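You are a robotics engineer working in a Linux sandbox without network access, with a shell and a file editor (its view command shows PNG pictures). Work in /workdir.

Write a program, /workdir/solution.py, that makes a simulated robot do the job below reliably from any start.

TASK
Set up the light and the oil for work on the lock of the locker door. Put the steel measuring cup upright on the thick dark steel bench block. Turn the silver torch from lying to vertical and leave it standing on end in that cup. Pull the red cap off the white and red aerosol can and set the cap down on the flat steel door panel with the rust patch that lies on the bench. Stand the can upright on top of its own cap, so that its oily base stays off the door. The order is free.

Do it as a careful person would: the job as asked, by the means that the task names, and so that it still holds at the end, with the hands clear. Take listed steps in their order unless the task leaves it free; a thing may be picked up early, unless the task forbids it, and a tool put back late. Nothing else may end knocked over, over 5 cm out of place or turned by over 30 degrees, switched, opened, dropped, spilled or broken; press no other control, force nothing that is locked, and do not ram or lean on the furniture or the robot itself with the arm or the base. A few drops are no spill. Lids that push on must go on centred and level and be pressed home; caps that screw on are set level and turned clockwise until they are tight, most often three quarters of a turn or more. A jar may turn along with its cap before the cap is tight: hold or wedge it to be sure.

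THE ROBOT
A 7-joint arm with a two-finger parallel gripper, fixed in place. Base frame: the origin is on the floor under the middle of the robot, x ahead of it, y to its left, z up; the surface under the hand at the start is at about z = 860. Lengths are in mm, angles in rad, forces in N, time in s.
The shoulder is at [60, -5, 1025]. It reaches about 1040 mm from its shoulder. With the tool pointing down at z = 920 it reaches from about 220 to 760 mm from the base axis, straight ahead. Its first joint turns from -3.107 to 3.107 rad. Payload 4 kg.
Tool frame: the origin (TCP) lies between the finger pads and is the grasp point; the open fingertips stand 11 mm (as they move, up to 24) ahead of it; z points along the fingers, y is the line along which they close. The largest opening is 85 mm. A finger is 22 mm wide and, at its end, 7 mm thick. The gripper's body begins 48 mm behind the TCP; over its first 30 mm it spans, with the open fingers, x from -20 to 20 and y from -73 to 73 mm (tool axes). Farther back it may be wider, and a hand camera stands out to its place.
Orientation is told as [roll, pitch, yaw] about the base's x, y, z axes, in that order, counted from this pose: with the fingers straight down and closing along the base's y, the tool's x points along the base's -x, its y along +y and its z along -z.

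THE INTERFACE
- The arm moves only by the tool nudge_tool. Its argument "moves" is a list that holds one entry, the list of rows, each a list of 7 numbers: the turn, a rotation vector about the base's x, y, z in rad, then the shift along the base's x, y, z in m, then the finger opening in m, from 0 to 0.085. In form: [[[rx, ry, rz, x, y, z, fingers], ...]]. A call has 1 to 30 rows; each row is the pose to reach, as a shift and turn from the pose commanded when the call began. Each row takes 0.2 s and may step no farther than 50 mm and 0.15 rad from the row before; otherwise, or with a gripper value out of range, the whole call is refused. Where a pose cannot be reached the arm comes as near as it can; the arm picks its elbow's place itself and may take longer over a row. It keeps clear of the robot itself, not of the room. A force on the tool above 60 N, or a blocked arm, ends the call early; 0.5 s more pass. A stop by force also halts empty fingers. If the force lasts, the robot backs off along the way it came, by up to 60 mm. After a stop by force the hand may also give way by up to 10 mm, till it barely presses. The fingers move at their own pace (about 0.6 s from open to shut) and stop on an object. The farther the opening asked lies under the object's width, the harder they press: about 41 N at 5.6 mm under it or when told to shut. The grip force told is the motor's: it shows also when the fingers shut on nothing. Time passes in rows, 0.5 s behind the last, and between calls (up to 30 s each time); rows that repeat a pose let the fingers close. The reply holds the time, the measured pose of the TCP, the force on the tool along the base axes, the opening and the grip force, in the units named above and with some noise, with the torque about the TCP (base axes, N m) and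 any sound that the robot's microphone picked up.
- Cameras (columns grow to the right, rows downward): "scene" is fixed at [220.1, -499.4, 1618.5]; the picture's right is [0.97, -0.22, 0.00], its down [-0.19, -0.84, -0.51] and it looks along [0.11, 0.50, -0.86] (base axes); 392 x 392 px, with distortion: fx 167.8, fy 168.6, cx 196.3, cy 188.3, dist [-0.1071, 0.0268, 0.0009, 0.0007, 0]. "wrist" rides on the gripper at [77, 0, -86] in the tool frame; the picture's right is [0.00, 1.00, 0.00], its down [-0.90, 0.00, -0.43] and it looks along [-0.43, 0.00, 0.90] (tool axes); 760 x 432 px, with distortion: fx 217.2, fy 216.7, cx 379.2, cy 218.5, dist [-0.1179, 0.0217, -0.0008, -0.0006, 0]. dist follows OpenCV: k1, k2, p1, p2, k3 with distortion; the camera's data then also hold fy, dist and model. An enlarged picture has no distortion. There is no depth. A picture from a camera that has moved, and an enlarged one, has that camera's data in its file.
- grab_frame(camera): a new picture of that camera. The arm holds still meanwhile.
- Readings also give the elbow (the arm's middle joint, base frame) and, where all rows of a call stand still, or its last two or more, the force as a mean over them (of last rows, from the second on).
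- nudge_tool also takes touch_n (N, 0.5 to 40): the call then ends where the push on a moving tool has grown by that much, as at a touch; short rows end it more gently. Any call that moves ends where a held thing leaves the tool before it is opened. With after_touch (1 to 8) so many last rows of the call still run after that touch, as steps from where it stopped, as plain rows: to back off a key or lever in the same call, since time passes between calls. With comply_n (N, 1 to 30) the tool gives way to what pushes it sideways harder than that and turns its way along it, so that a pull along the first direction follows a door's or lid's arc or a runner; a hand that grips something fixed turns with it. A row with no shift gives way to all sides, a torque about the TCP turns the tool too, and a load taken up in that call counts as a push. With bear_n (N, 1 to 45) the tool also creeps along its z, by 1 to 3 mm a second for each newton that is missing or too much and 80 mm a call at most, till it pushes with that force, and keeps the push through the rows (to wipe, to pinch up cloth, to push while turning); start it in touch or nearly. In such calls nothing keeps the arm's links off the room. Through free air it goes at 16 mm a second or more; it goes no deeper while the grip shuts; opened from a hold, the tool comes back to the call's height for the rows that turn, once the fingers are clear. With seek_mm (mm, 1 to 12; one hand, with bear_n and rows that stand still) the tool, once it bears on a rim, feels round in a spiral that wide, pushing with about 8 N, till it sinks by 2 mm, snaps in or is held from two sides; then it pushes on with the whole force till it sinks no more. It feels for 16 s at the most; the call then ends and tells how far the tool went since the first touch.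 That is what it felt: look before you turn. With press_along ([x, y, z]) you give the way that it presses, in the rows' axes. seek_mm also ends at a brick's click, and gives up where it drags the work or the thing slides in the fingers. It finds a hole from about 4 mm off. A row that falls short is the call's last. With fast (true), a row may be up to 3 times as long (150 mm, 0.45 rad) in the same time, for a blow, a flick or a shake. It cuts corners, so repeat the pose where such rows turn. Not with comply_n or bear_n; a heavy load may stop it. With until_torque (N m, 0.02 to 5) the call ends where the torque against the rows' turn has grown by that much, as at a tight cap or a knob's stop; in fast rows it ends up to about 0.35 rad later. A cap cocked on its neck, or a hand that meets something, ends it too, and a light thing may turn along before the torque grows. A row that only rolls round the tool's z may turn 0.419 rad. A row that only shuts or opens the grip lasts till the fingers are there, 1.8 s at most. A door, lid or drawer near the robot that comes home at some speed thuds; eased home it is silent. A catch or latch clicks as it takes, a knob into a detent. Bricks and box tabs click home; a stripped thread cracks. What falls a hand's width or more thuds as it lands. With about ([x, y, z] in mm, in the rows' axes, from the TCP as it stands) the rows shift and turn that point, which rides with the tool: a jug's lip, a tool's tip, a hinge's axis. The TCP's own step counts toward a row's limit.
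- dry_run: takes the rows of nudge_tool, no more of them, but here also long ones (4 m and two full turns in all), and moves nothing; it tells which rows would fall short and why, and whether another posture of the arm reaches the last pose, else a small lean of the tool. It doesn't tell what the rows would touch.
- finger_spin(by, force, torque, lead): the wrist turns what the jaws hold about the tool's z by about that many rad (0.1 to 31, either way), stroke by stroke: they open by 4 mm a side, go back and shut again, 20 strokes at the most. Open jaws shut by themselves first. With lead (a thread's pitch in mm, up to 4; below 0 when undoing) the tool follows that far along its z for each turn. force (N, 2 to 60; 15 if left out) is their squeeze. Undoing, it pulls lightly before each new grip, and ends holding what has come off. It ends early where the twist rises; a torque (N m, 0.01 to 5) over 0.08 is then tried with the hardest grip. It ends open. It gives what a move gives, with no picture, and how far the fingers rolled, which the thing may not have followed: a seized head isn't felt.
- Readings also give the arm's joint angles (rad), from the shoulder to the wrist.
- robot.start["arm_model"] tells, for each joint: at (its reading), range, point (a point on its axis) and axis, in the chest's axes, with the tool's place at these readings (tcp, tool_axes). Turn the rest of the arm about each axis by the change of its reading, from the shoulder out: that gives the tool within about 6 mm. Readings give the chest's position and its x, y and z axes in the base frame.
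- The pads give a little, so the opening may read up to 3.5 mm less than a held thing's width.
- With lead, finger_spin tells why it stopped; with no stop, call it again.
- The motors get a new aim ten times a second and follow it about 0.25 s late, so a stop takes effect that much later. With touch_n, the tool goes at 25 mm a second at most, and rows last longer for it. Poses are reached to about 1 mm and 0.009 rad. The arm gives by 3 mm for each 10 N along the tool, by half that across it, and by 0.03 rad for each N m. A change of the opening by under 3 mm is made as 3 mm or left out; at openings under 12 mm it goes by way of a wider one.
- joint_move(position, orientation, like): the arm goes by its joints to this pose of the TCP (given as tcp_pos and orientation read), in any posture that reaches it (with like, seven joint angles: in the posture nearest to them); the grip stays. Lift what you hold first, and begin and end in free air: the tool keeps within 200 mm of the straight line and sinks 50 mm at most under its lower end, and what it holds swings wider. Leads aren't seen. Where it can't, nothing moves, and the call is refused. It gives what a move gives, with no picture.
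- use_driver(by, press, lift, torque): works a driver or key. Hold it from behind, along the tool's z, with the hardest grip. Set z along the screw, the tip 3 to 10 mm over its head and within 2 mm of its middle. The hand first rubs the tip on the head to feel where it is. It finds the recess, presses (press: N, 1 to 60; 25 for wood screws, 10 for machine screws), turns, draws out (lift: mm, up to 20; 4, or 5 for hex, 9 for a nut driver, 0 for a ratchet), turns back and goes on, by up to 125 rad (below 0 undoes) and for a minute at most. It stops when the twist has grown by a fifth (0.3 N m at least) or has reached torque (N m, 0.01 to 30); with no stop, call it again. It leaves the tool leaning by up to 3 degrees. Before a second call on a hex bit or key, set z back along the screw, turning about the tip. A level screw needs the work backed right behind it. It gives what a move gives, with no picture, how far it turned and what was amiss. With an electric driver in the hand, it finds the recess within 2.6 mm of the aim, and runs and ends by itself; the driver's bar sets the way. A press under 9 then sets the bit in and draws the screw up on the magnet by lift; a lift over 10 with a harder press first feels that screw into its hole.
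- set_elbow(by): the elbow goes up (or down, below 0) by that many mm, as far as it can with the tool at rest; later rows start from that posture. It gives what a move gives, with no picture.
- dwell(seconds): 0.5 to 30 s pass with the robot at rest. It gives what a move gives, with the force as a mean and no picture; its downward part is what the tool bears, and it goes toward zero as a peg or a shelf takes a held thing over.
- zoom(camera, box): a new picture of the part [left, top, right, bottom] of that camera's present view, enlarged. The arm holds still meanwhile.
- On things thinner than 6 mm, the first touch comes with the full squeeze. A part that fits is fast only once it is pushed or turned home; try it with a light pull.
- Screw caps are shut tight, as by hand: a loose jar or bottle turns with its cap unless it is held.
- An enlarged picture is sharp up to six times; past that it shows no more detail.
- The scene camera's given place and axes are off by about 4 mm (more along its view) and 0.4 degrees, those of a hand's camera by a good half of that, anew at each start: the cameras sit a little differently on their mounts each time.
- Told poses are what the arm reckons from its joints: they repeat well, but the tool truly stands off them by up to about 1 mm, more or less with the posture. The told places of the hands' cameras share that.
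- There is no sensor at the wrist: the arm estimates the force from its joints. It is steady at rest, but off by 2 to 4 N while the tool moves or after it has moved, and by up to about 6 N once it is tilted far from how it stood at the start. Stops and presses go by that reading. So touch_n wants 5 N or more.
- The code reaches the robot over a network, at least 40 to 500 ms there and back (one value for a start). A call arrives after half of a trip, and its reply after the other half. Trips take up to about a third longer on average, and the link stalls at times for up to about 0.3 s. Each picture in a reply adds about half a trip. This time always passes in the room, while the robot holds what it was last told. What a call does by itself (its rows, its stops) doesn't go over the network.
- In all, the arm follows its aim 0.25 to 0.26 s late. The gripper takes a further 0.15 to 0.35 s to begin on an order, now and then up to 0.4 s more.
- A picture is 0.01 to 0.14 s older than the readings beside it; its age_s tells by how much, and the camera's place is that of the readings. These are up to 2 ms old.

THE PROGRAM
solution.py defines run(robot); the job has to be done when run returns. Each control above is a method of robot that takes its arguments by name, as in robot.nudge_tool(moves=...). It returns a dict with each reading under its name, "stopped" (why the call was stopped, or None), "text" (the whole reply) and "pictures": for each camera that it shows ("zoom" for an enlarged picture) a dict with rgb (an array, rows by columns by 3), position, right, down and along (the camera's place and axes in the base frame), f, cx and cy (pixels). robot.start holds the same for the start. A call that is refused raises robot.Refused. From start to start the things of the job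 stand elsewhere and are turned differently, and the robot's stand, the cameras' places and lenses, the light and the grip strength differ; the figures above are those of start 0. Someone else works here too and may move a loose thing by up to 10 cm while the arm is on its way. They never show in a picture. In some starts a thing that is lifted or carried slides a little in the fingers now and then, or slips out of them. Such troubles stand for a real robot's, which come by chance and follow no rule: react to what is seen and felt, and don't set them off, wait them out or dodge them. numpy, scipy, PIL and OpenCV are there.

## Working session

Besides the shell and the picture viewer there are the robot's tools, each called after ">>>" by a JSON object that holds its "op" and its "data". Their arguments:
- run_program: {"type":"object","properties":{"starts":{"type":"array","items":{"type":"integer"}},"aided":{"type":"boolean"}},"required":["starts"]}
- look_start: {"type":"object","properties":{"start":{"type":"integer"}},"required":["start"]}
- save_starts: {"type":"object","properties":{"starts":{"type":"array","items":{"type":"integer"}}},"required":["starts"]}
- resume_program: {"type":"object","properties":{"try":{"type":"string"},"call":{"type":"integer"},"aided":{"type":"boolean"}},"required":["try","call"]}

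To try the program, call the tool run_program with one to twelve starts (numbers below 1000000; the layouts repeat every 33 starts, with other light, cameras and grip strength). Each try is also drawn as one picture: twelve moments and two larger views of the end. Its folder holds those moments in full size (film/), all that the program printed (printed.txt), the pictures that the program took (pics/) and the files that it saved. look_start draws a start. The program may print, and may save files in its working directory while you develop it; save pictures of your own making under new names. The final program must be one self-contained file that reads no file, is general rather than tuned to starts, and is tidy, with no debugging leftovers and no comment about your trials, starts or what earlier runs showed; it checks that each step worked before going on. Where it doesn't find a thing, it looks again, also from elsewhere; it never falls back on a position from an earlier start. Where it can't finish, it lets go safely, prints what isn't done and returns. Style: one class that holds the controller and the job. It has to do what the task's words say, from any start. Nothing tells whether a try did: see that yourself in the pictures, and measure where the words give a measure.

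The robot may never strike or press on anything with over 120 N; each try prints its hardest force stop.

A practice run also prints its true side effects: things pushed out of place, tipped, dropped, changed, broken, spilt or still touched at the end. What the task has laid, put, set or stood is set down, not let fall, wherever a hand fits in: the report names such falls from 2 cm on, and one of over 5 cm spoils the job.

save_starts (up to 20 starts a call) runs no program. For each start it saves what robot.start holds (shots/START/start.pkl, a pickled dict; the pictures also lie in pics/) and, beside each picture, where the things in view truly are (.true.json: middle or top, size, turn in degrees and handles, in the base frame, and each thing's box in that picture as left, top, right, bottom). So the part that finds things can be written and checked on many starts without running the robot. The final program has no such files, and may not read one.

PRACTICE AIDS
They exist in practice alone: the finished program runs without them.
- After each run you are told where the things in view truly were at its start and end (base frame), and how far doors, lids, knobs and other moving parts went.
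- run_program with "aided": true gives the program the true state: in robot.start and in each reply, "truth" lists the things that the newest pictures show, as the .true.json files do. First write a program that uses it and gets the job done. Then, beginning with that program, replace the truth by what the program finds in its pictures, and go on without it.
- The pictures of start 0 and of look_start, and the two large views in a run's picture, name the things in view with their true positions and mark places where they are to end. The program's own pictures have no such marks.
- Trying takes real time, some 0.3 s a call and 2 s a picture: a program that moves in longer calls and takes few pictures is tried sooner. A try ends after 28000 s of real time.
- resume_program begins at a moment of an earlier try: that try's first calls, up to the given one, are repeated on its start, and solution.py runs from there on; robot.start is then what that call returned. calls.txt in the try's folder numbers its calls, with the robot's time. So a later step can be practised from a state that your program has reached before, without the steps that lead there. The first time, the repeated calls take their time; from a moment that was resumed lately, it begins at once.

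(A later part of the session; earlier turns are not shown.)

```bash
cd /workdir && ls && wc -l parts/* && cat parts/a_head.py parts/b_shapes.py
```

```text
__pycache__
build.sh
cal.py
core.py
dev.py
devlib.py
ev.sh
fake.py
lg.sh
log.txt
mont.py
mounts.pkl
parts
pics
prof.py
prysum.py
pv.py
runs
shots
solution.py
start0
tab.py
v
vw.py
wsum.py
   85 parts/a_head.py
   77 parts/b_shapes.py
  203 parts/c_see.py
  294 parts/d_job.py
  659 total
"""Sets up the torch and the oil can for work on the locker door.

Lengths are in mm and angles in rad. A pose is a 4 x 4 matrix in the base frame.
"""
import cv2
import numpy as np
from scipy.ndimage import gaussian_filter1d
from scipy.spatial.transform import Rotation

BENCH = 860.0
SHOULDER = np.array([60.0, 0.0, 1025.0])
UPPER_ARM, FOREARM, HAND = 420.8, 314.4, 309.5
JOINT_LOW = np.array([-2.9, -0.6, 0.17, -2.6, 0.25, -2.85])    # without the elbow's swivel
JOINT_HIGH = np.array([2.9, 2.0, 2.45, 2.6, 2.0, 2.85])
OPEN = 85.0
TOUCH = 6.0
CLUTTER = 40.0      # height that small things on the bench may have


def shift(x=0.0, y=0.0, z=0.0):
    pose = np.eye(4)
    pose[:3, 3] = x, y, z
    return pose


def turn(axes, *angles):
    """Pose (or poses) turned about its own axes, one after the other."""
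    pose = np.eye(4)
    for axis, angle in zip(axes, angles):
        i, j = {"X": (1, 2), "Y": (2, 0), "Z": (0, 1)}[axis]
        step = np.tile(np.eye(4), np.shape(angle) + (1, 1))
        step[..., i, i] = step[..., j, j] = np.cos(angle)
        step[..., j, i] = np.sin(angle)
        step[..., i, j] = -np.sin(angle)
        pose = pose @ step
    return pose


def facing(heading, tilt=0.0):
    """Tool pointing down, swung by tilt towards heading, with the camera on that side."""
    return turn("ZYZ", heading, np.pi - tilt, np.pi)


def apply(pose, points):
    return points @ np.swapaxes(pose[..., :3, :3], -1, -2) + pose[..., None, :3, 3]


def twisted(twist):
    """The pose that is shifted by the first three numbers and turned by the last three."""
    return shift(*twist[:3]) @ turn("XYZ", *twist[3:])


def around(count):
    return np.arange(count) * 2 * np.pi / count


def azimuth(point):
    return np.arctan2(point[1] - SHOULDER[1], point[0] - SHOULDER[0])


def gap(a, b):
    """Shift and turn between two poses."""
    return (np.linalg.norm(a[:3, 3] - b[:3, 3]),
            Rotation.from_matrix(a[:3, :3] @ b[:3, :3].T).magnitude())


def joints_of(poses):
    """The six joint angles that reach the poses with the elbow straight up."""
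    wrist = poses[..., :3, 3] - HAND * poses[..., :3, 2] - SHOULDER
    cosine = ((wrist ** 2).sum(-1) - UPPER_ARM ** 2 - FOREARM ** 2) / (2 * UPPER_ARM * FOREARM)
    base = np.arctan2(wrist[..., 1], wrist[..., 0])
    elbow = np.arccos(np.clip(cosine, -1, 1))
    shoulder = (np.arctan2(np.hypot(wrist[..., 0], wrist[..., 1]), wrist[..., 2])
                - np.arctan2(FOREARM * np.sin(elbow), UPPER_ARM + FOREARM * np.cos(elbow)))
    rest = np.swapaxes(turn("ZY", base, shoulder + elbow), -1, -2) @ poses
    return np.stack([base, shoulder, elbow, -np.arctan2(rest[..., 1, 2], rest[..., 0, 2]),
                     np.arccos(np.clip(rest[..., 2, 2], -1, 1)),
                     -np.arctan2(-rest[..., 2, 1], rest[..., 2, 0])], -1)


def pose_of(joints):
    base, shoulder, elbow, twist, bend, roll = np.moveaxis(joints, -1, 0)
    return (shift(*SHOULDER) @ turn("ZY", base, shoulder) @ shift(z=UPPER_ARM)
            @ turn("Y", elbow) @ shift(z=FOREARM)
            @ turn("ZYZ", -twist, bend, np.pi - roll) @ shift(z=HAND))


def lathe(*profile):
    """A convex round part, from pairs of height and radius. One pair gives a ring."""
    return np.array([(r * np.cos(a), r * np.sin(a), z) for z, r in profile for a in around(48)])


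def box(xs, ys, zs):
    return np.array([(x, y, z) for x in xs for y in ys for z in zs], float)


# Each thing is a list of convex parts, with its origin in the middle of its base.
SHAPES = {
    "cap": [lathe((0, 33), (43, 33), (46, 30))],
    "can": [lathe((0, 32.5), (122, 32.5), (132, 28), (142, 17)), lathe((122, 32.5)),
            lathe((138, 16), (146, 16)), lathe((140, 8), (161, 8)), lathe((161, 8))],
    "cup": [lathe((0, 35), (52, 39)), lathe((52, 39)), box((30, 126), (-8.5, 8.5), (50, 51))],
    "torch": [lathe((0, 13.5), (18, 14.5), (115, 14.5)), lathe((95, 11.5), (122, 21.5), (167, 21.5)),
              lathe((135, 21.5)), lathe((142, 21.5)), lathe((149, 21.5))],
    "block": [box((-80, 80), (-55, 55), (0, 50)), box((-80, 80), (-55, 55), (50,))],
    "door": [box((-153.5, 153.5), (-100.5, 100.5), (19, 20))],
}
POINTS = {name: np.vstack(parts) for name, parts in SHAPES.items()}
HEIGHT = {name: points[:, 2].max() for name, points in POINTS.items()}
CAP_SEAT = 130.0    # height of the cap's edge on the can
CUP_FLOOR = 5.0


def hand_spheres(opening):
    """Middles and radii of spheres that fill the hand, in the tool frame."""
    half = opening / 2
    tip = 24.0 - 13.0 * (opening / OPEN) ** 2.5
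    side = [(x, half + 3.5, tip - back, 4.5) for x in (-7, 0, 7) for back in (4, 11)]
    side += [(x, half + 5, tip - back, 7) for x in (-5, 5) for back in (20, 30)]
    side += [(0, half + 12, tip - 44, 15), (0, 12 + 0.7 * half, -48, 20), (0, 32 + 0.65 * half, -62, 19),
             (87, 25, -106, 28), (58, 24, -165, 34)]
    middle = [(0, 0, -76, 30), (-40, 0, -92, 16), (-40, 0, -108, 16), (87, 0, -106, 28)]
    middle += [(0, 0, z, 48) for z in (-125, -170, -215, -260, -310)]
    spheres = np.array(middle + side + [(x, -y, z, r) for x, y, z, r in side], float)
    return spheres[:, :3], spheres[:, 3]


def distance_to(name, pose, points):
    """Distance of points from a thing; below zero inside it."""
    local = (points - pose[:3, 3]) @ pose[:3, :3]
    distance = np.inf
    for part in SHAPES[name]:
        low, high = part.min(0), part.max(0)
        if high[2] == low[2]:
            continue
        outside = np.abs(local - (low + high) / 2) - (high - low) / 2
        if len(part) > 8:
            radius = np.interp(local[..., 2], part[::48, 2], part[::48, 0])
            outside = np.stack([np.hypot(local[..., 0], local[..., 1]) - radius, outside[..., 2]], -1)
        distance = np.minimum(distance, np.linalg.norm(np.maximum(outside, 0), axis=-1)
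                              + np.minimum(outside.max(-1), 0))
    return distance


def hidden(eye, points, spheres, things):
    """Which points are hidden from the eye by spheres or things."""
    length = np.linalg.norm(points - eye, axis=-1, keepdims=True)
    rays = (points - eye) / length
    middles, radii = spheres[0] - eye, spheres[1]
    reach = (middles ** 2).sum(-1) - radii ** 2
    ahead = rays @ middles.T
    blocked = ((ahead ** 2 > reach) & (ahead > 0) & (ahead < length + radii / 2) & (reach > 300)).any(-1)
    for name, pose in things.items():
        way = points[..., None, :] - rays[..., None, :] * (length * np.geomspace(0.004, 0.9, 48))[..., None]
        blocked |= distance_to(name, pose, way).min(-1) < -0.7
    return blocked


def options(pairs):
    """Poses and their costs as two arrays."""
    poses, costs = zip(*pairs)
    return np.array(poses), np.array(costs, float)
```

```bash
cd /workdir && cat parts/c_see.py
```

```text
OFFSETS = np.arange(-26, 26.1, 0.5)     # where edges are sought across an outline, in pixels
FLAT = np.array([1, 1, 0, 0, 0, 0.015])  # how a thing may move on a level surface


def make_view(picture, camera, spheres):
    """An undistorted picture, made ready for finding colours and edges."""
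    rgb = cv2.GaussianBlur(picture["rgb"].astype(np.float32), (0, 0), 0.9)
    colour = rgb @ np.array([[1 / 3, 1.5, 0.75], [1 / 3, -1.5, 0.75], [1 / 3, 0, -1.5]], np.float32)
    bright = colour[..., :1] + 12
    level = cv2.GaussianBlur(bright, (0, 0), 5)[..., None]
    slopes = [cv2.Sobel(colour, -1, *way, scale=1 / 8) / level for way in ((1, 0), (0, 1))]
    pose = shift(*picture["position"])
    pose[:3, :3] = Rotation.from_matrix(np.c_[picture["right"], picture["down"], picture["along"]]).as_matrix()
    return {"camera": camera, "told": pose, "pose": pose, "spheres": spheres, "f": picture["f"],
            "middle": np.array([picture["cx"], picture["cy"]]), "size": np.array(rgb.shape[1::-1]),
            "colour": colour, "slopes": slopes,
            "tint": np.dstack([rgb[..., 0] - rgb[..., 1], rgb[..., 0] - rgb[..., 2]]) / bright,
            "grain": 0.008 + 1.5 * np.median(np.linalg.norm(slopes[0], axis=-1))}


def project(view, points):
    """Pixels and depths of points, and which of them lie inside the picture."""
    local = (points - view["pose"][:3, 3]) @ view["pose"][:3, :3]
    depth = np.maximum(local[..., 2], 10)
    pixels = view["middle"] + view["f"] * local[..., :2] / depth[..., None]
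    return pixels, depth, (depth > 10) & ((pixels > 3) & (pixels < view["size"] - 4)).all(-1)


def sample(image, pixels):
    return cv2.remap(image, pixels.astype(np.float32), None, cv2.INTER_LINEAR, borderMode=cv2.BORDER_REPLICATE)


def outline(view, name, things):
    """Visible points on a thing's outline, with the outward direction of each in the picture."""
    points, normals = [np.zeros((0, 3))], [np.zeros((0, 2))]
    for part in SHAPES[name]:
        corners = apply(things[name], part)
        pixels, depth, _ = project(view, corners)
        if depth.min() <= 10:
            corners, pixels = corners[depth > 10], pixels[depth > 10]
        if len(corners) < 3:
            continue
        hull = cv2.convexHull(pixels.astype(np.float32), returnPoints=False)[:, 0]
        hull = np.r_[hull, hull[0]]
        sides = np.diff(pixels[hull], axis=0)
        lengths = np.linalg.norm(sides, axis=1) + 1e-9
        ends = np.r_[0, np.cumsum(lengths)]
        marks = np.arange(0, ends[-1] - 0.5, np.clip(ends[-1] / 100, 2.5, 12))
        side = np.searchsorted(ends, marks, "right") - 1
        points.append(np.stack([np.interp(marks, ends, column) for column in corners[hull].T], -1))
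        normals.append(sides[side, ::-1] * (1, -1) / lengths[side, None])
    points, normals = np.vstack(points), np.vstack(normals)
    seen = project(view, points)[2]
    seen[seen] = ~hidden(view["pose"][:3, 3], points[seen], view["spheres"], things)
    return points[seen], normals[seen]


def edges(view, name, points, normals):
    """For each outline point, how clear an edge lies at each offset across the outline."""
    pixels, depth, _ = project(view, points)
    spots = pixels[:, None] + normals[:, None] * OFFSETS[:, None]
    dx, dy = (sample(slope, spots) for slope in view["slopes"])
    nx, ny = normals.T[:, :, None, None]
    across, along = dx * nx + dy * ny, dy * nx - dx * ny
    if name == "cap":
        across, along = np.minimum(across[..., 1:2], 0) / 2, along[..., 1:2] / 2
    across, along = (across ** 2).sum(-1), (along ** 2).sum(-1)
    clear = np.maximum(across - along, 0) / (across + along + view["grain"] ** 2)
    if name != "cap":
        browner = gaussian_filter1d(sample(view["tint"], spots)[..., 1], 3.0, order=1)
        clear *= np.clip(0.75 + 20 * browner, 0.5, 1.0)
    steep = gaussian_filter1d(across, 1.0)
    clear[:, 1:-1] *= (steep[:, 1:-1] >= steep[:, 2:]) & (steep[:, 1:-1] > steep[:, :-2])
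    clear[:, [0, -1]] = 0
    slant = -((pixels - view["middle"]) * normals).sum(-1) / view["f"]
    pull = np.c_[normals, slant] @ view["pose"][:3, :3].T * (view["f"] / depth)[:, None]
    return clear, pull


def leverage(frame, points, pull):
    """How far outline points move across the outline for each shift and turn of a frame."""
    return np.hstack([pull @ frame[:3, :3], np.cross(points - frame[:3, 3], pull) @ frame[:3, :3]])


def agreement(clear, moves, width):
    """How well each outline point lies on an edge, once moved by so many pixels."""
    near = np.exp(-0.5 * ((OFFSETS[:, None] - OFFSETS) / width) ** 2)
    table = np.minimum(clear @ near, clear.max(-1, keepdims=True))
    columns = np.clip(np.rint((moves - OFFSETS[0]) * 2).astype(int), 0, len(OFFSETS) - 1)
    return table[np.arange(len(clear)), columns]


def settle(effect, clear, search, width=1.5):
    """The mix of motions that best lays an outline on edges; effect tells what each one does."""
    mix = np.zeros(effect.shape[1])
    random = np.random.default_rng(0)
    for scale, blur in ((1.0, 2.0), (0.4, 1.5), (0.15, 1.0))[:3 * search]:
        trials = mix + scale * random.normal(size=(1500, len(mix))) * random.random((1500, 1)) * 1.6
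        mix = trials[np.argmax(agreement(clear, trials @ effect.T, blur).mean(-1) - 0.004 * (trials ** 2).sum(-1))]
    for width in np.geomspace(width, 1.0, 10):
        weights = clear * np.exp(-0.5 * ((OFFSETS - (effect @ mix)[:, None]) / width) ** 2)
        total = weights.sum(-1) + 1e-9
        trust = effect.T * total / (total + 0.2) / 4
        mix = np.linalg.solve(trust @ effect + np.eye(len(mix)), trust @ (weights @ OFFSETS / total))
    return mix


def fit(views, name, things, spread, frame=None):
    """Fits a thing's pose to the edges in the views.

    spread tells how far it may shift along and turn about the axes of the frame. Gives the pose,
    the share of the outline that lies on edges and the number of outline points seen.
    """
    pose = things[name]
    if frame is None:
        frame = shift(*apply(pose, POINTS[name]).mean(0))
    for search in (True, True, False):
        effects, clears = [], []
        for view in views:
            points, normals = outline(view, name, {**things, name: pose})
            if len(points):
                clear, pull = edges(view, name, points, normals)
                effects.append(leverage(frame, points, pull) * spread)
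                clears.append(clear)
        if sum(map(len, clears)) < 15:
            return pose, 0.0, 0
        effect, clear = np.vstack(effects), np.vstack(clears)
        mix = settle(effect, clear, search)
        pose = frame @ twisted(mix * spread) @ np.linalg.inv(frame) @ pose
        spread = spread * 0.6
    return pose, agreement(clear, effect @ mix, 1.0).mean(), len(clear)


def calibrate(views, things, loose):
    """Fits a camera's mounting error, and the places of the loose things, to its views."""
    things, mount = dict(things), np.linalg.inv(views[0]["told"]) @ views[0]["pose"]
    spread = np.array([2.5, 2.5, 2.5, 0.005, 0.005, 0.005]) * (1 if views[0]["camera"] == "wrist" else 2)
    for width in (5.0, 3.0, 1.5, 1.2):
        effects, clears = [], []
        frames = {name: shift(*things[name][:3, 3]) for name in things}
        for view in views:
            view["pose"] = view["told"] @ mount
            for name in things:
                points, normals = outline(view, name, things)
                if len(points):
                    clear, pull = edges(view, name, points, normals)
                    own = leverage(frames[name], points, pull) * 5 * FLAT
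                    effects.append(np.hstack([-leverage(view["pose"], points, pull) * spread]
                                             + [own * (other == name) for other in loose]))
                    clears.append(clear)
        if not effects:
            break
        mix = settle(np.vstack(effects), np.vstack(clears), False, width).reshape(-1, 6)
        mount = mount @ twisted(mix[0] * spread)
        for name, own in zip(loose, mix[1:]):
            things[name] = frames[name] @ twisted(own * 5 * FLAT) @ np.linalg.inv(frames[name]) @ things[name]
    return mount, things


def candidates(views, name, rest, middle, reach, count=4):
    """Likely poses of a thing that rests as given, found in a plan of the bench at its height."""
    cell = 3.0 if reach < 300 else 4.0
    corners = apply(rest, POINTS[name])
    height = corners[:, 2].max() if abs(rest[2, 2]) > 0.7 else corners[:, 2].mean()
    height -= 35 * (name == "can" and rest[2, 2] > 0.7)
    half = int(np.abs(corners[:, :2]).max() * 1.25 / cell) + 6
    steps = np.arange(-int(reach / cell) - half, int(reach / cell) + half + 1) * cell
    grid = np.stack(np.broadcast_arrays(middle[0] + steps, middle[1] + steps[:, None], height), -1)
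    plan, weight = 0.0, 0.2
    for view in views:
        pixels, _, seen = project(view, grid)
        seen[seen] = ~hidden(view["pose"][:3, 3], grid[seen], view["spheres"], {})
        colour, tint = sample(view["colour"], pixels), sample(view["tint"], pixels)
        dx, dy = (cv2.Sobel(colour, -1, *way, scale=1 / 8) / (colour[..., :1] + 12) for way in ((1, 0), (0, 1)))
        total = (dx ** 2 + dy ** 2).sum(-1) + 0.06 ** 2
        own = (tint[..., 0] - 0.4) / 0.4 if name == "cap" else (0.36 - tint[..., 1]) / 0.26
        plan = plan + seen[..., None] * np.dstack([(dx ** 2 - dy ** 2).sum(-1) / total,
                                                   (2 * dx * dy).sum(-1) / total, np.clip(own, 0, 1) - 0.5])
        weight = weight + seen[..., None]
    plan = (plan / weight).astype(np.float32)
    yaws = around(1 if name in ("cap", "can") and abs(rest[2, 2]) > 0.7 else 48)
    scores = []
    for yaw in yaws[:24] if name in ("block", "door") else yaws:
        mask = np.zeros((2 * half + 1,) * 2, np.uint8)
        for part in SHAPES[name]:
            flat = (apply(turn("Z", yaw) @ rest, part)[:, :2] / cell + half) * 16
            cv2.fillConvexPoly(mask, cv2.convexHull(flat.astype(np.int32)), 1, shift=4)
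        ring = cv2.dilate(mask, cv2.getStructuringElement(cv2.MORPH_ELLIPSE, (9, 9))) - mask
        dy, dx = np.gradient(cv2.GaussianBlur(mask.astype(np.float32), (0, 0), 0.8))
        steep = np.hypot(dx, dy) + 1e-9
        kernels = ((dx ** 2 - dy ** 2) / steep / steep.sum(), 2 * dx * dy / steep / steep.sum(),
                   0.7 * (mask / mask.sum() - ring / ring.sum()))
        scores.append(sum(cv2.filter2D(plan[..., i], -1, kernel) for i, kernel in enumerate(kernels)))
    scores = np.array(scores)[:, half:-half, half:-half]
    grid, found = grid[half:-half, half:-half], []
    for _ in range(count):
        index, row, column = np.unravel_index(scores.argmax(), scores.shape)
        found.append((scores.max(), shift(*grid[row, column, :2]) @ turn("Z", yaws[index]) @ rest))
        similar = np.cos(yaws[:len(scores)] - yaws[index]) > (0 if name in ("cup", "torch") else -2)
        scores[similar[:, None, None] & (np.linalg.norm(grid - grid[row, column], axis=-1) < 45)] = -9
    return found
```

```bash
cd /workdir && cat parts/d_job.py
```

```text
class Trouble(Exception):
    """A step did not go as planned."""


class Job:
    def __init__(self, robot):
        self.robot = robot
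        self.things = {}        # name -> pose
        self.held = None        # name of the thing in the fingers
        self.in_hand = None     # its pose in the tool frame
        self.walls = []         # (point, normal) of planes that the hand stays in front of
        self.opening = OPEN
        self.note(robot.start)

    # ---------------------------------------------------------------- moving the arm

    def note(self, reply):
        self.reply = reply
        self.tool = (shift(*reply["tcp_pos"]) @ turn("ZYX", *reply["orientation"][::-1])
                     @ np.diag([-1.0, 1, -1, 1]))
        if self.held:
            self.things[self.held] = self.tool @ self.in_hand

    def rows(self, poses, **settings):
        """Runs tool poses as rows. Tells whether a touch ended them."""
        for first in range(0, len(poses), 30):
            rows = [[*Rotation.from_matrix(pose[:3, :3] @ self.tool[:3, :3].T).as_rotvec(),
                     *(pose[:3, 3] - self.tool[:3, 3]) / 1000, self.opening / 1000]
                    for pose in poses[first:first + 30]]
            self.note(self.robot.nudge_tool(moves=[np.array(rows).tolist()], **settings))
            stopped = self.reply["stopped"] or ""
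            if self.held and ("left the tool" in stopped or not self.gripping()):
                name, self.held = self.held, None
                raise Trouble(f"the {name} slipped out of the fingers")
            if "as much as was asked" in stopped:
                return True
            if stopped and gap(self.tool, poses[first:first + 30][-1])[0] > 4:
                raise Trouble(f"the arm stopped: {stopped}")
        return False

    def gripping(self):
        return self.reply["width"] > self.least_width

    def fingers(self, opening):
        self.opening = opening
        self.rows([self.tool] * 2)

    @staticmethod
    def reachable(pose):
        """The pose, leaned away from the robot as far as it takes to reach out to it."""
        heading = azimuth(pose[:3, 3])
        leaned = turn("ZYZ", heading, -np.arange(0, 0.9, 0.005), -heading) @ pose
        leaned[:, :3, 3] = pose[:3, 3]
        joints = joints_of(leaned)
        return leaned[np.argmax((joints[:, 2] > JOINT_LOW[2]) & (joints[:, 4] < JOINT_HIGH[4]))]

    def straight(self, goal, step=20.0, **settings):
        """Moves the TCP along a line. Tells whether a touch ended the move."""
        length, angle = gap(self.tool, goal)
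        count = int(max(length / step, angle / 0.05)) + 1
        swing = Rotation.from_matrix(self.tool[:3, :3].T @ goal[:3, :3]).as_rotvec()
        poses = []
        for share in np.arange(1, count + 1) / count:
            pose = self.tool + share * (goal - self.tool)
            pose[:3, :3] = self.tool[:3, :3] @ Rotation.from_rotvec(share * swing).as_matrix()
            poses.append(self.reachable(pose))
        return self.rows(poses, **settings)

    def clearance(self, poses, opening, skip=(), load=None, floor=BENCH + CLUTTER):
        """Least distance of the hand, and of a load in it, from all that is known."""
        middles, radii = hand_spheres(opening)
        if load is not None:
            middles, radii = np.vstack([middles, load]), np.r_[radii, np.zeros(len(load))]
        points = apply(poses, middles)
        floors = np.where(radii > 15, BENCH + CLUTTER, floor)
        free = np.minimum(points[..., 2] - floors, np.linalg.norm(points[..., :2] - SHOULDER[:2], axis=-1) - 90)
        for point, normal in self.walls:
            free = np.minimum(free, (points - point) @ normal)
        for name, pose in self.things.items():
            if name not in skip:
                free = np.minimum(free, distance_to(name, pose, points))
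        return (free - radii).min(-1)

    def travel(self, goal):
        """Goes to a pose by the joints, on the lowest way that is clear."""
        goal = self.reachable(goal)
        load = apply(self.in_hand, np.vstack(SHAPES[self.held])[::2]) if self.held else None
        opening = self.reply["width"] if self.held else max(self.opening, self.reply["width"])
        ways = []
        for rise in (0, 25, 50, 80, 120, 170, 230):
            top = min(self.tool[2, 3], goal[2, 3]) + rise
            stops = [self.tool] + [self.reachable(shift(z=top - end[2, 3]) @ end) if top > end[2, 3] else end
                                   for end in (self.tool, goal)] + [goal]
            joints = joints_of(np.array(stops))
            joints[1:] = np.clip(joints[1:], JOINT_LOW, JOINT_HIGH)
            way = pose_of(np.vstack([np.linspace(a, b, 60) for a, b in zip(joints, joints[1:])]))
            free = self.clearance(way, opening, skip=(self.held,), load=load)
            ways.append((min(free.min() - min(free[0] - 2, free[-1] - 2, 15), 0), -rise, way))
        lack, _, way = max(ways, key=lambda entry: entry[:2])
        if lack < -10:
            raise Trouble("there is no clear way")
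        pace = (30, 0.1) if self.held else (42, 0.13)
        steps = np.max(np.array([gap(a, b) for a, b in zip(way, way[1:])]) / pace, axis=1)
        reached = np.r_[0, np.cumsum(steps)]
        marks = np.interp(np.arange(1, int(reached[-1]) + 5), [0, 2, int(reached[-1]) + 2, int(reached[-1]) + 4],
                          [0, min(0.9, reached[-1] / 2), max(reached[-1] - 0.9, reached[-1] / 2), reached[-1]])
        joints = joints_of(way)
        self.rows(pose_of(np.stack([np.interp(marks, reached, angles) for angles in joints.T], -1)))

    def unwind(self, goal):
        """Goes to a pose high over the bench and takes the plain posture there."""
        goal = self.reachable(goal)
        angles = Rotation.from_matrix(goal[:3, :3] @ np.diag([-1.0, 1, -1])).as_euler("xyz")
        self.note(self.robot.joint_move(position=goal[:3, 3].tolist(), orientation=angles.tolist(),
                                        like=np.insert(joints_of(goal), 2, 0).tolist()))

    # ---------------------------------------------------------------- choosing grips and places

    @staticmethod
    def strain(poses):
        """A cost that grows as the joints near their limits; endless past them."""
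        joints = joints_of(poses)
        margin = np.minimum(joints - JOINT_LOW, JOINT_HIGH - joints)
        cost = (np.maximum(0.35 - margin, 0) ** 2).sum(-1) * 8 + 0.15 * np.abs(joints[..., [3, 5]]).sum(-1)
        return np.where(margin.min(-1) > 0, cost, np.inf)

    def crowding(self, poses, opening, name):
        """A cost that grows as the hand nears other things; endless where it meets them."""
        back = np.array([shift(z=-z) for z in (0, 35, 70)])
        skip = (name, "can", "cap") if name == "cap" else (name,)
        free = self.clearance(poses[:, None] @ back, opening, skip=skip, floor=BENCH - 8).min(-1)
        return np.where(free > 3, (np.maximum(30 - free, 0) / 15) ** 2, np.inf)

    def best_place(self, name, grips, costs, goals, opening):
        """The cheapest pair of a grip and a goal: its grip and the thing's pose at the goal."""
        places = goals[0][None] @ grips[:, None]
        swing = np.abs(joints_of(places) - joints_of(self.things[name] @ grips)[:, None]).sum(-1)
        total = (costs[:, None] + goals[1][None] + self.strain(places) + 0.1 * swing).ravel()
        places = places.reshape(-1, 4, 4)
        best = np.argsort(total)[:3000]
        total = total[best] + self.crowding(places[best], opening, name)
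        if not np.isfinite(total.min()):
            return None
        grip, goal = divmod(best[total.argmin()], len(goals[0]))
        return grips[grip], goals[0][goal], total.min()

    def plan(self, name, grips, goals, opening):
        picks = self.things[name] @ grips[0]
        costs = grips[1] + self.strain(picks) + self.crowding(picks, opening, name)
        best = np.argsort(costs)[:100]
        return self.best_place(name, grips[0][best], costs[best], goals, opening)

    @staticmethod
    def grips_of(name):
        """Tool poses in the thing's frame, with their costs, and the opening to come with."""
        if name == "cap":
            return options((shift(z=16.3) @ facing(a), 0) for a in around(24)), OPEN
        if name == "cup":
            return options((turn("Z", a) @ shift(35, 0, 42) @ facing(side), np.cos(a) / 2)
                           for a in around(24) if np.cos(a) < 0.6 for side in (np.pi / 2, -np.pi / 2)), 34.0
        if name == "can":
            return options((shift(z=105) @ facing(a, tilt) @ shift(z=-3), 2 * abs(tilt - 0.9))
                           for a in around(24) for tilt in (0.8, 0.9, 1.05, 1.2)), OPEN
        return options((shift(z=87) @ facing(a, tilt) @ turn("Z", spin) @ shift(z=-depth),
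                        1.5 * abs(tilt - 1.1) + 0.2 * depth)
                       for a in around(48) for tilt in (1.0, 1.15, 1.3, 1.45, 1.6, 1.75)
                       for spin in (0, np.pi) for depth in (6, 8, 10)), 58.0

    def goals_of(self, name):
        """Poses in which the thing may end, with their costs."""
        spins = turn("Z", around(24))
        if name == "cap":
            door = self.things["door"]
            spots = [(door @ shift(x, y, HEIGHT["door"]), (x / 120) ** 2 + (y / 50) ** 2)
                     for x in (-70, -35, 0, 35, 70) for y in (-54, -42, -28, 0, 28, 42, 54)]
            heading = azimuth(door[:3, 3])
            return options((shift(*spot[:3, 3]) @ turn("ZY", heading, -lean) @ spin, cost + 40 * lean)
                           for spot, cost in spots for lean in (0, 0.025, 0.05) for spin in spins[::2])
        if name == "cup":
            top = self.things["block"] @ shift(z=HEIGHT["block"])
            heading = azimuth(top[:3, 3])
            return options((shift(*top[:3, 3]) @ turn("Z", heading + a), 1 - np.cos(a)) for a in around(24))
        below, height = ("cap", HEIGHT["cap"]) if name == "can" else ("cup", CUP_FLOOR)
        return options((shift(*self.things[below][:3, 3]) @ shift(z=height) @ spin, 0) for spin in spins)

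    # ---------------------------------------------------------------- taking and setting down

    def take(self, name):
        grips, opening = self.grips_of(name)
        self.opening = opening
        for _ in range(4):
            choice = self.plan(name, grips, self.goals_of(name), opening)
            if choice is None:
                raise Trouble(f"there is no grip for the {name}")
            grip, known = choice[0], self.things[name]
            self.travel(known @ grip @ shift(z=-100))
            self.look_at(name)
            if self.moved(name, known) < 15:
                break
        else:
            raise Trouble(f"the {name} does not stay in place")
        pick = self.things[name] @ grip
        self.straight(pick @ shift(z=-60))
        if self.straight(pick, step=5, touch_n=TOUCH) and gap(self.tool, pick)[0] > 4:
            self.straight(pick @ shift(z=-100))
            raise Trouble(f"the fingers met something on the way to the {name}")
        self.look_at(name)
        if self.moved(name, pick @ np.linalg.inv(grip)) > 5:
            self.straight(pick @ shift(z=-100))
            return self.take(name)
        self.straight(pick)
        self.fingers(0.0)
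        self.least_width = {"cap": 55, "can": 55, "torch": 20, "cup": -1}[name]
        if not self.gripping():
            raise Trouble(f"the fingers missed the {name}")
        self.held, self.in_hand = name, np.linalg.inv(grip)

    def moved(self, name, known):
        return np.abs(apply(known, np.vstack(SHAPES[name])) - apply(self.things[name], np.vstack(SHAPES[name]))).max()

    def lowest(self, name):
        return apply(self.things[name], np.vstack(SHAPES[name]))[:, 2].min()

    def put(self, name, below):
        opening = self.grips_of(name)[1]
        self.straight(shift(z=max(BENCH + CLUTTER + 20 - self.lowest(name), 15)) @ self.tool, step=12)
        self.look_at(name)
        over = {"cap": 60, "can": 25, "cup": 30, "torch": 65}[name]
        for look in range(2):
            choice = self.best_place(name, np.linalg.inv(self.in_hand)[None], np.zeros(1), self.goals_of(name), opening)
            if choice is None:
                raise Trouble(f"there is no way to set the {name} down")
            place = choice[1] @ choice[0]
            if look == 0:
                back = -place[:3, 2] * (1, 1, 0)
                back *= {"can": 150, "torch": 80}.get(name, 0) / max(np.linalg.norm(back), 1e-6)
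                self.travel(shift(*back) @ shift(z=over) @ place)
                self.look_at(below)
        self.straight(shift(z=over) @ place)
        self.straight(shift(z=12) @ place, step=10)
        if not self.straight(shift(z=-8) @ place, step=2, touch_n=TOUCH):
            raise Trouble(f"the {name} found nothing to stand on")
        self.look_at(name)
        self.held = None
        self.fingers(opening)
        self.straight(self.tool @ shift(z=-100), step=12)
        self.look_at(name)

    def pull_cap(self):
        """Works the gripped cap off the can."""
        pick = self.things["cap"] @ np.linalg.inv(self.in_hand)
        level = self.things["can"][2, 3] * 0 + 1006.3
        for lower in (0.8, 1.5):
            if "pop" in self.reply["text"]:
                break
            self.fingers(74.0)
            self.straight(shift(z=level - lower - pick[2, 3]) @ pick)
            self.fingers(0.0)
        if "pop" not in self.reply["text"]:
            self.fingers(74.0)
            self.straight(shift(z=level - pick[2, 3]) @ pick)
            self.fingers(0.0)
        if "pop" not in self.reply["text"]:
            for press, rock in ((2, 0.06), (5, 0.1), (8, 0.14)):
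                rows = [[*self.tool[:3, 0] * rock * share, 0, 0, -press / 1000, 0]
                        for share in (0, 0.5, 1, 0, -0.5, -1, 0)]
                for before, row in zip([np.zeros(7)] + rows, rows):
                    self.note(self.robot.nudge_tool(moves=[[(np.array(row) - before).tolist()]]))
                    if "pop" in self.reply["text"]:
                        break
                else:
                    self.note(self.robot.nudge_tool(moves=[[[0, 0, 0, 0, 0, press / 1000, 0]]]))
                    continue
                break
        self.straight(shift(z=45) @ self.tool, step=8)
        self.look_at("can")

    def survey(self):
        self.find_all()
        door = self.things["door"]
        along = door[:3, 0] * np.sign((door[:3, 3] - self.things["torch"][:3, 3]) @ door[:3, 0])
        behind = door[:3, 1] * np.sign((door[:3, 3] - SHOULDER) @ door[:3, 1])
        self.walls = [(door[:3, 3] + 315 * along, -along), (door[:3, 3] + 140 * behind, -behind)]

    def run(self):
        self.survey()
        for name, below in (("cap", "door"), ("can", "cap"), ("cup", "block"), ("torch", "cup")):
            self.take(name)
            if name == "cap":
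                self.pull_cap()
            self.put(name, below)
        self.travel(shift(z=150) @ self.tool)
```

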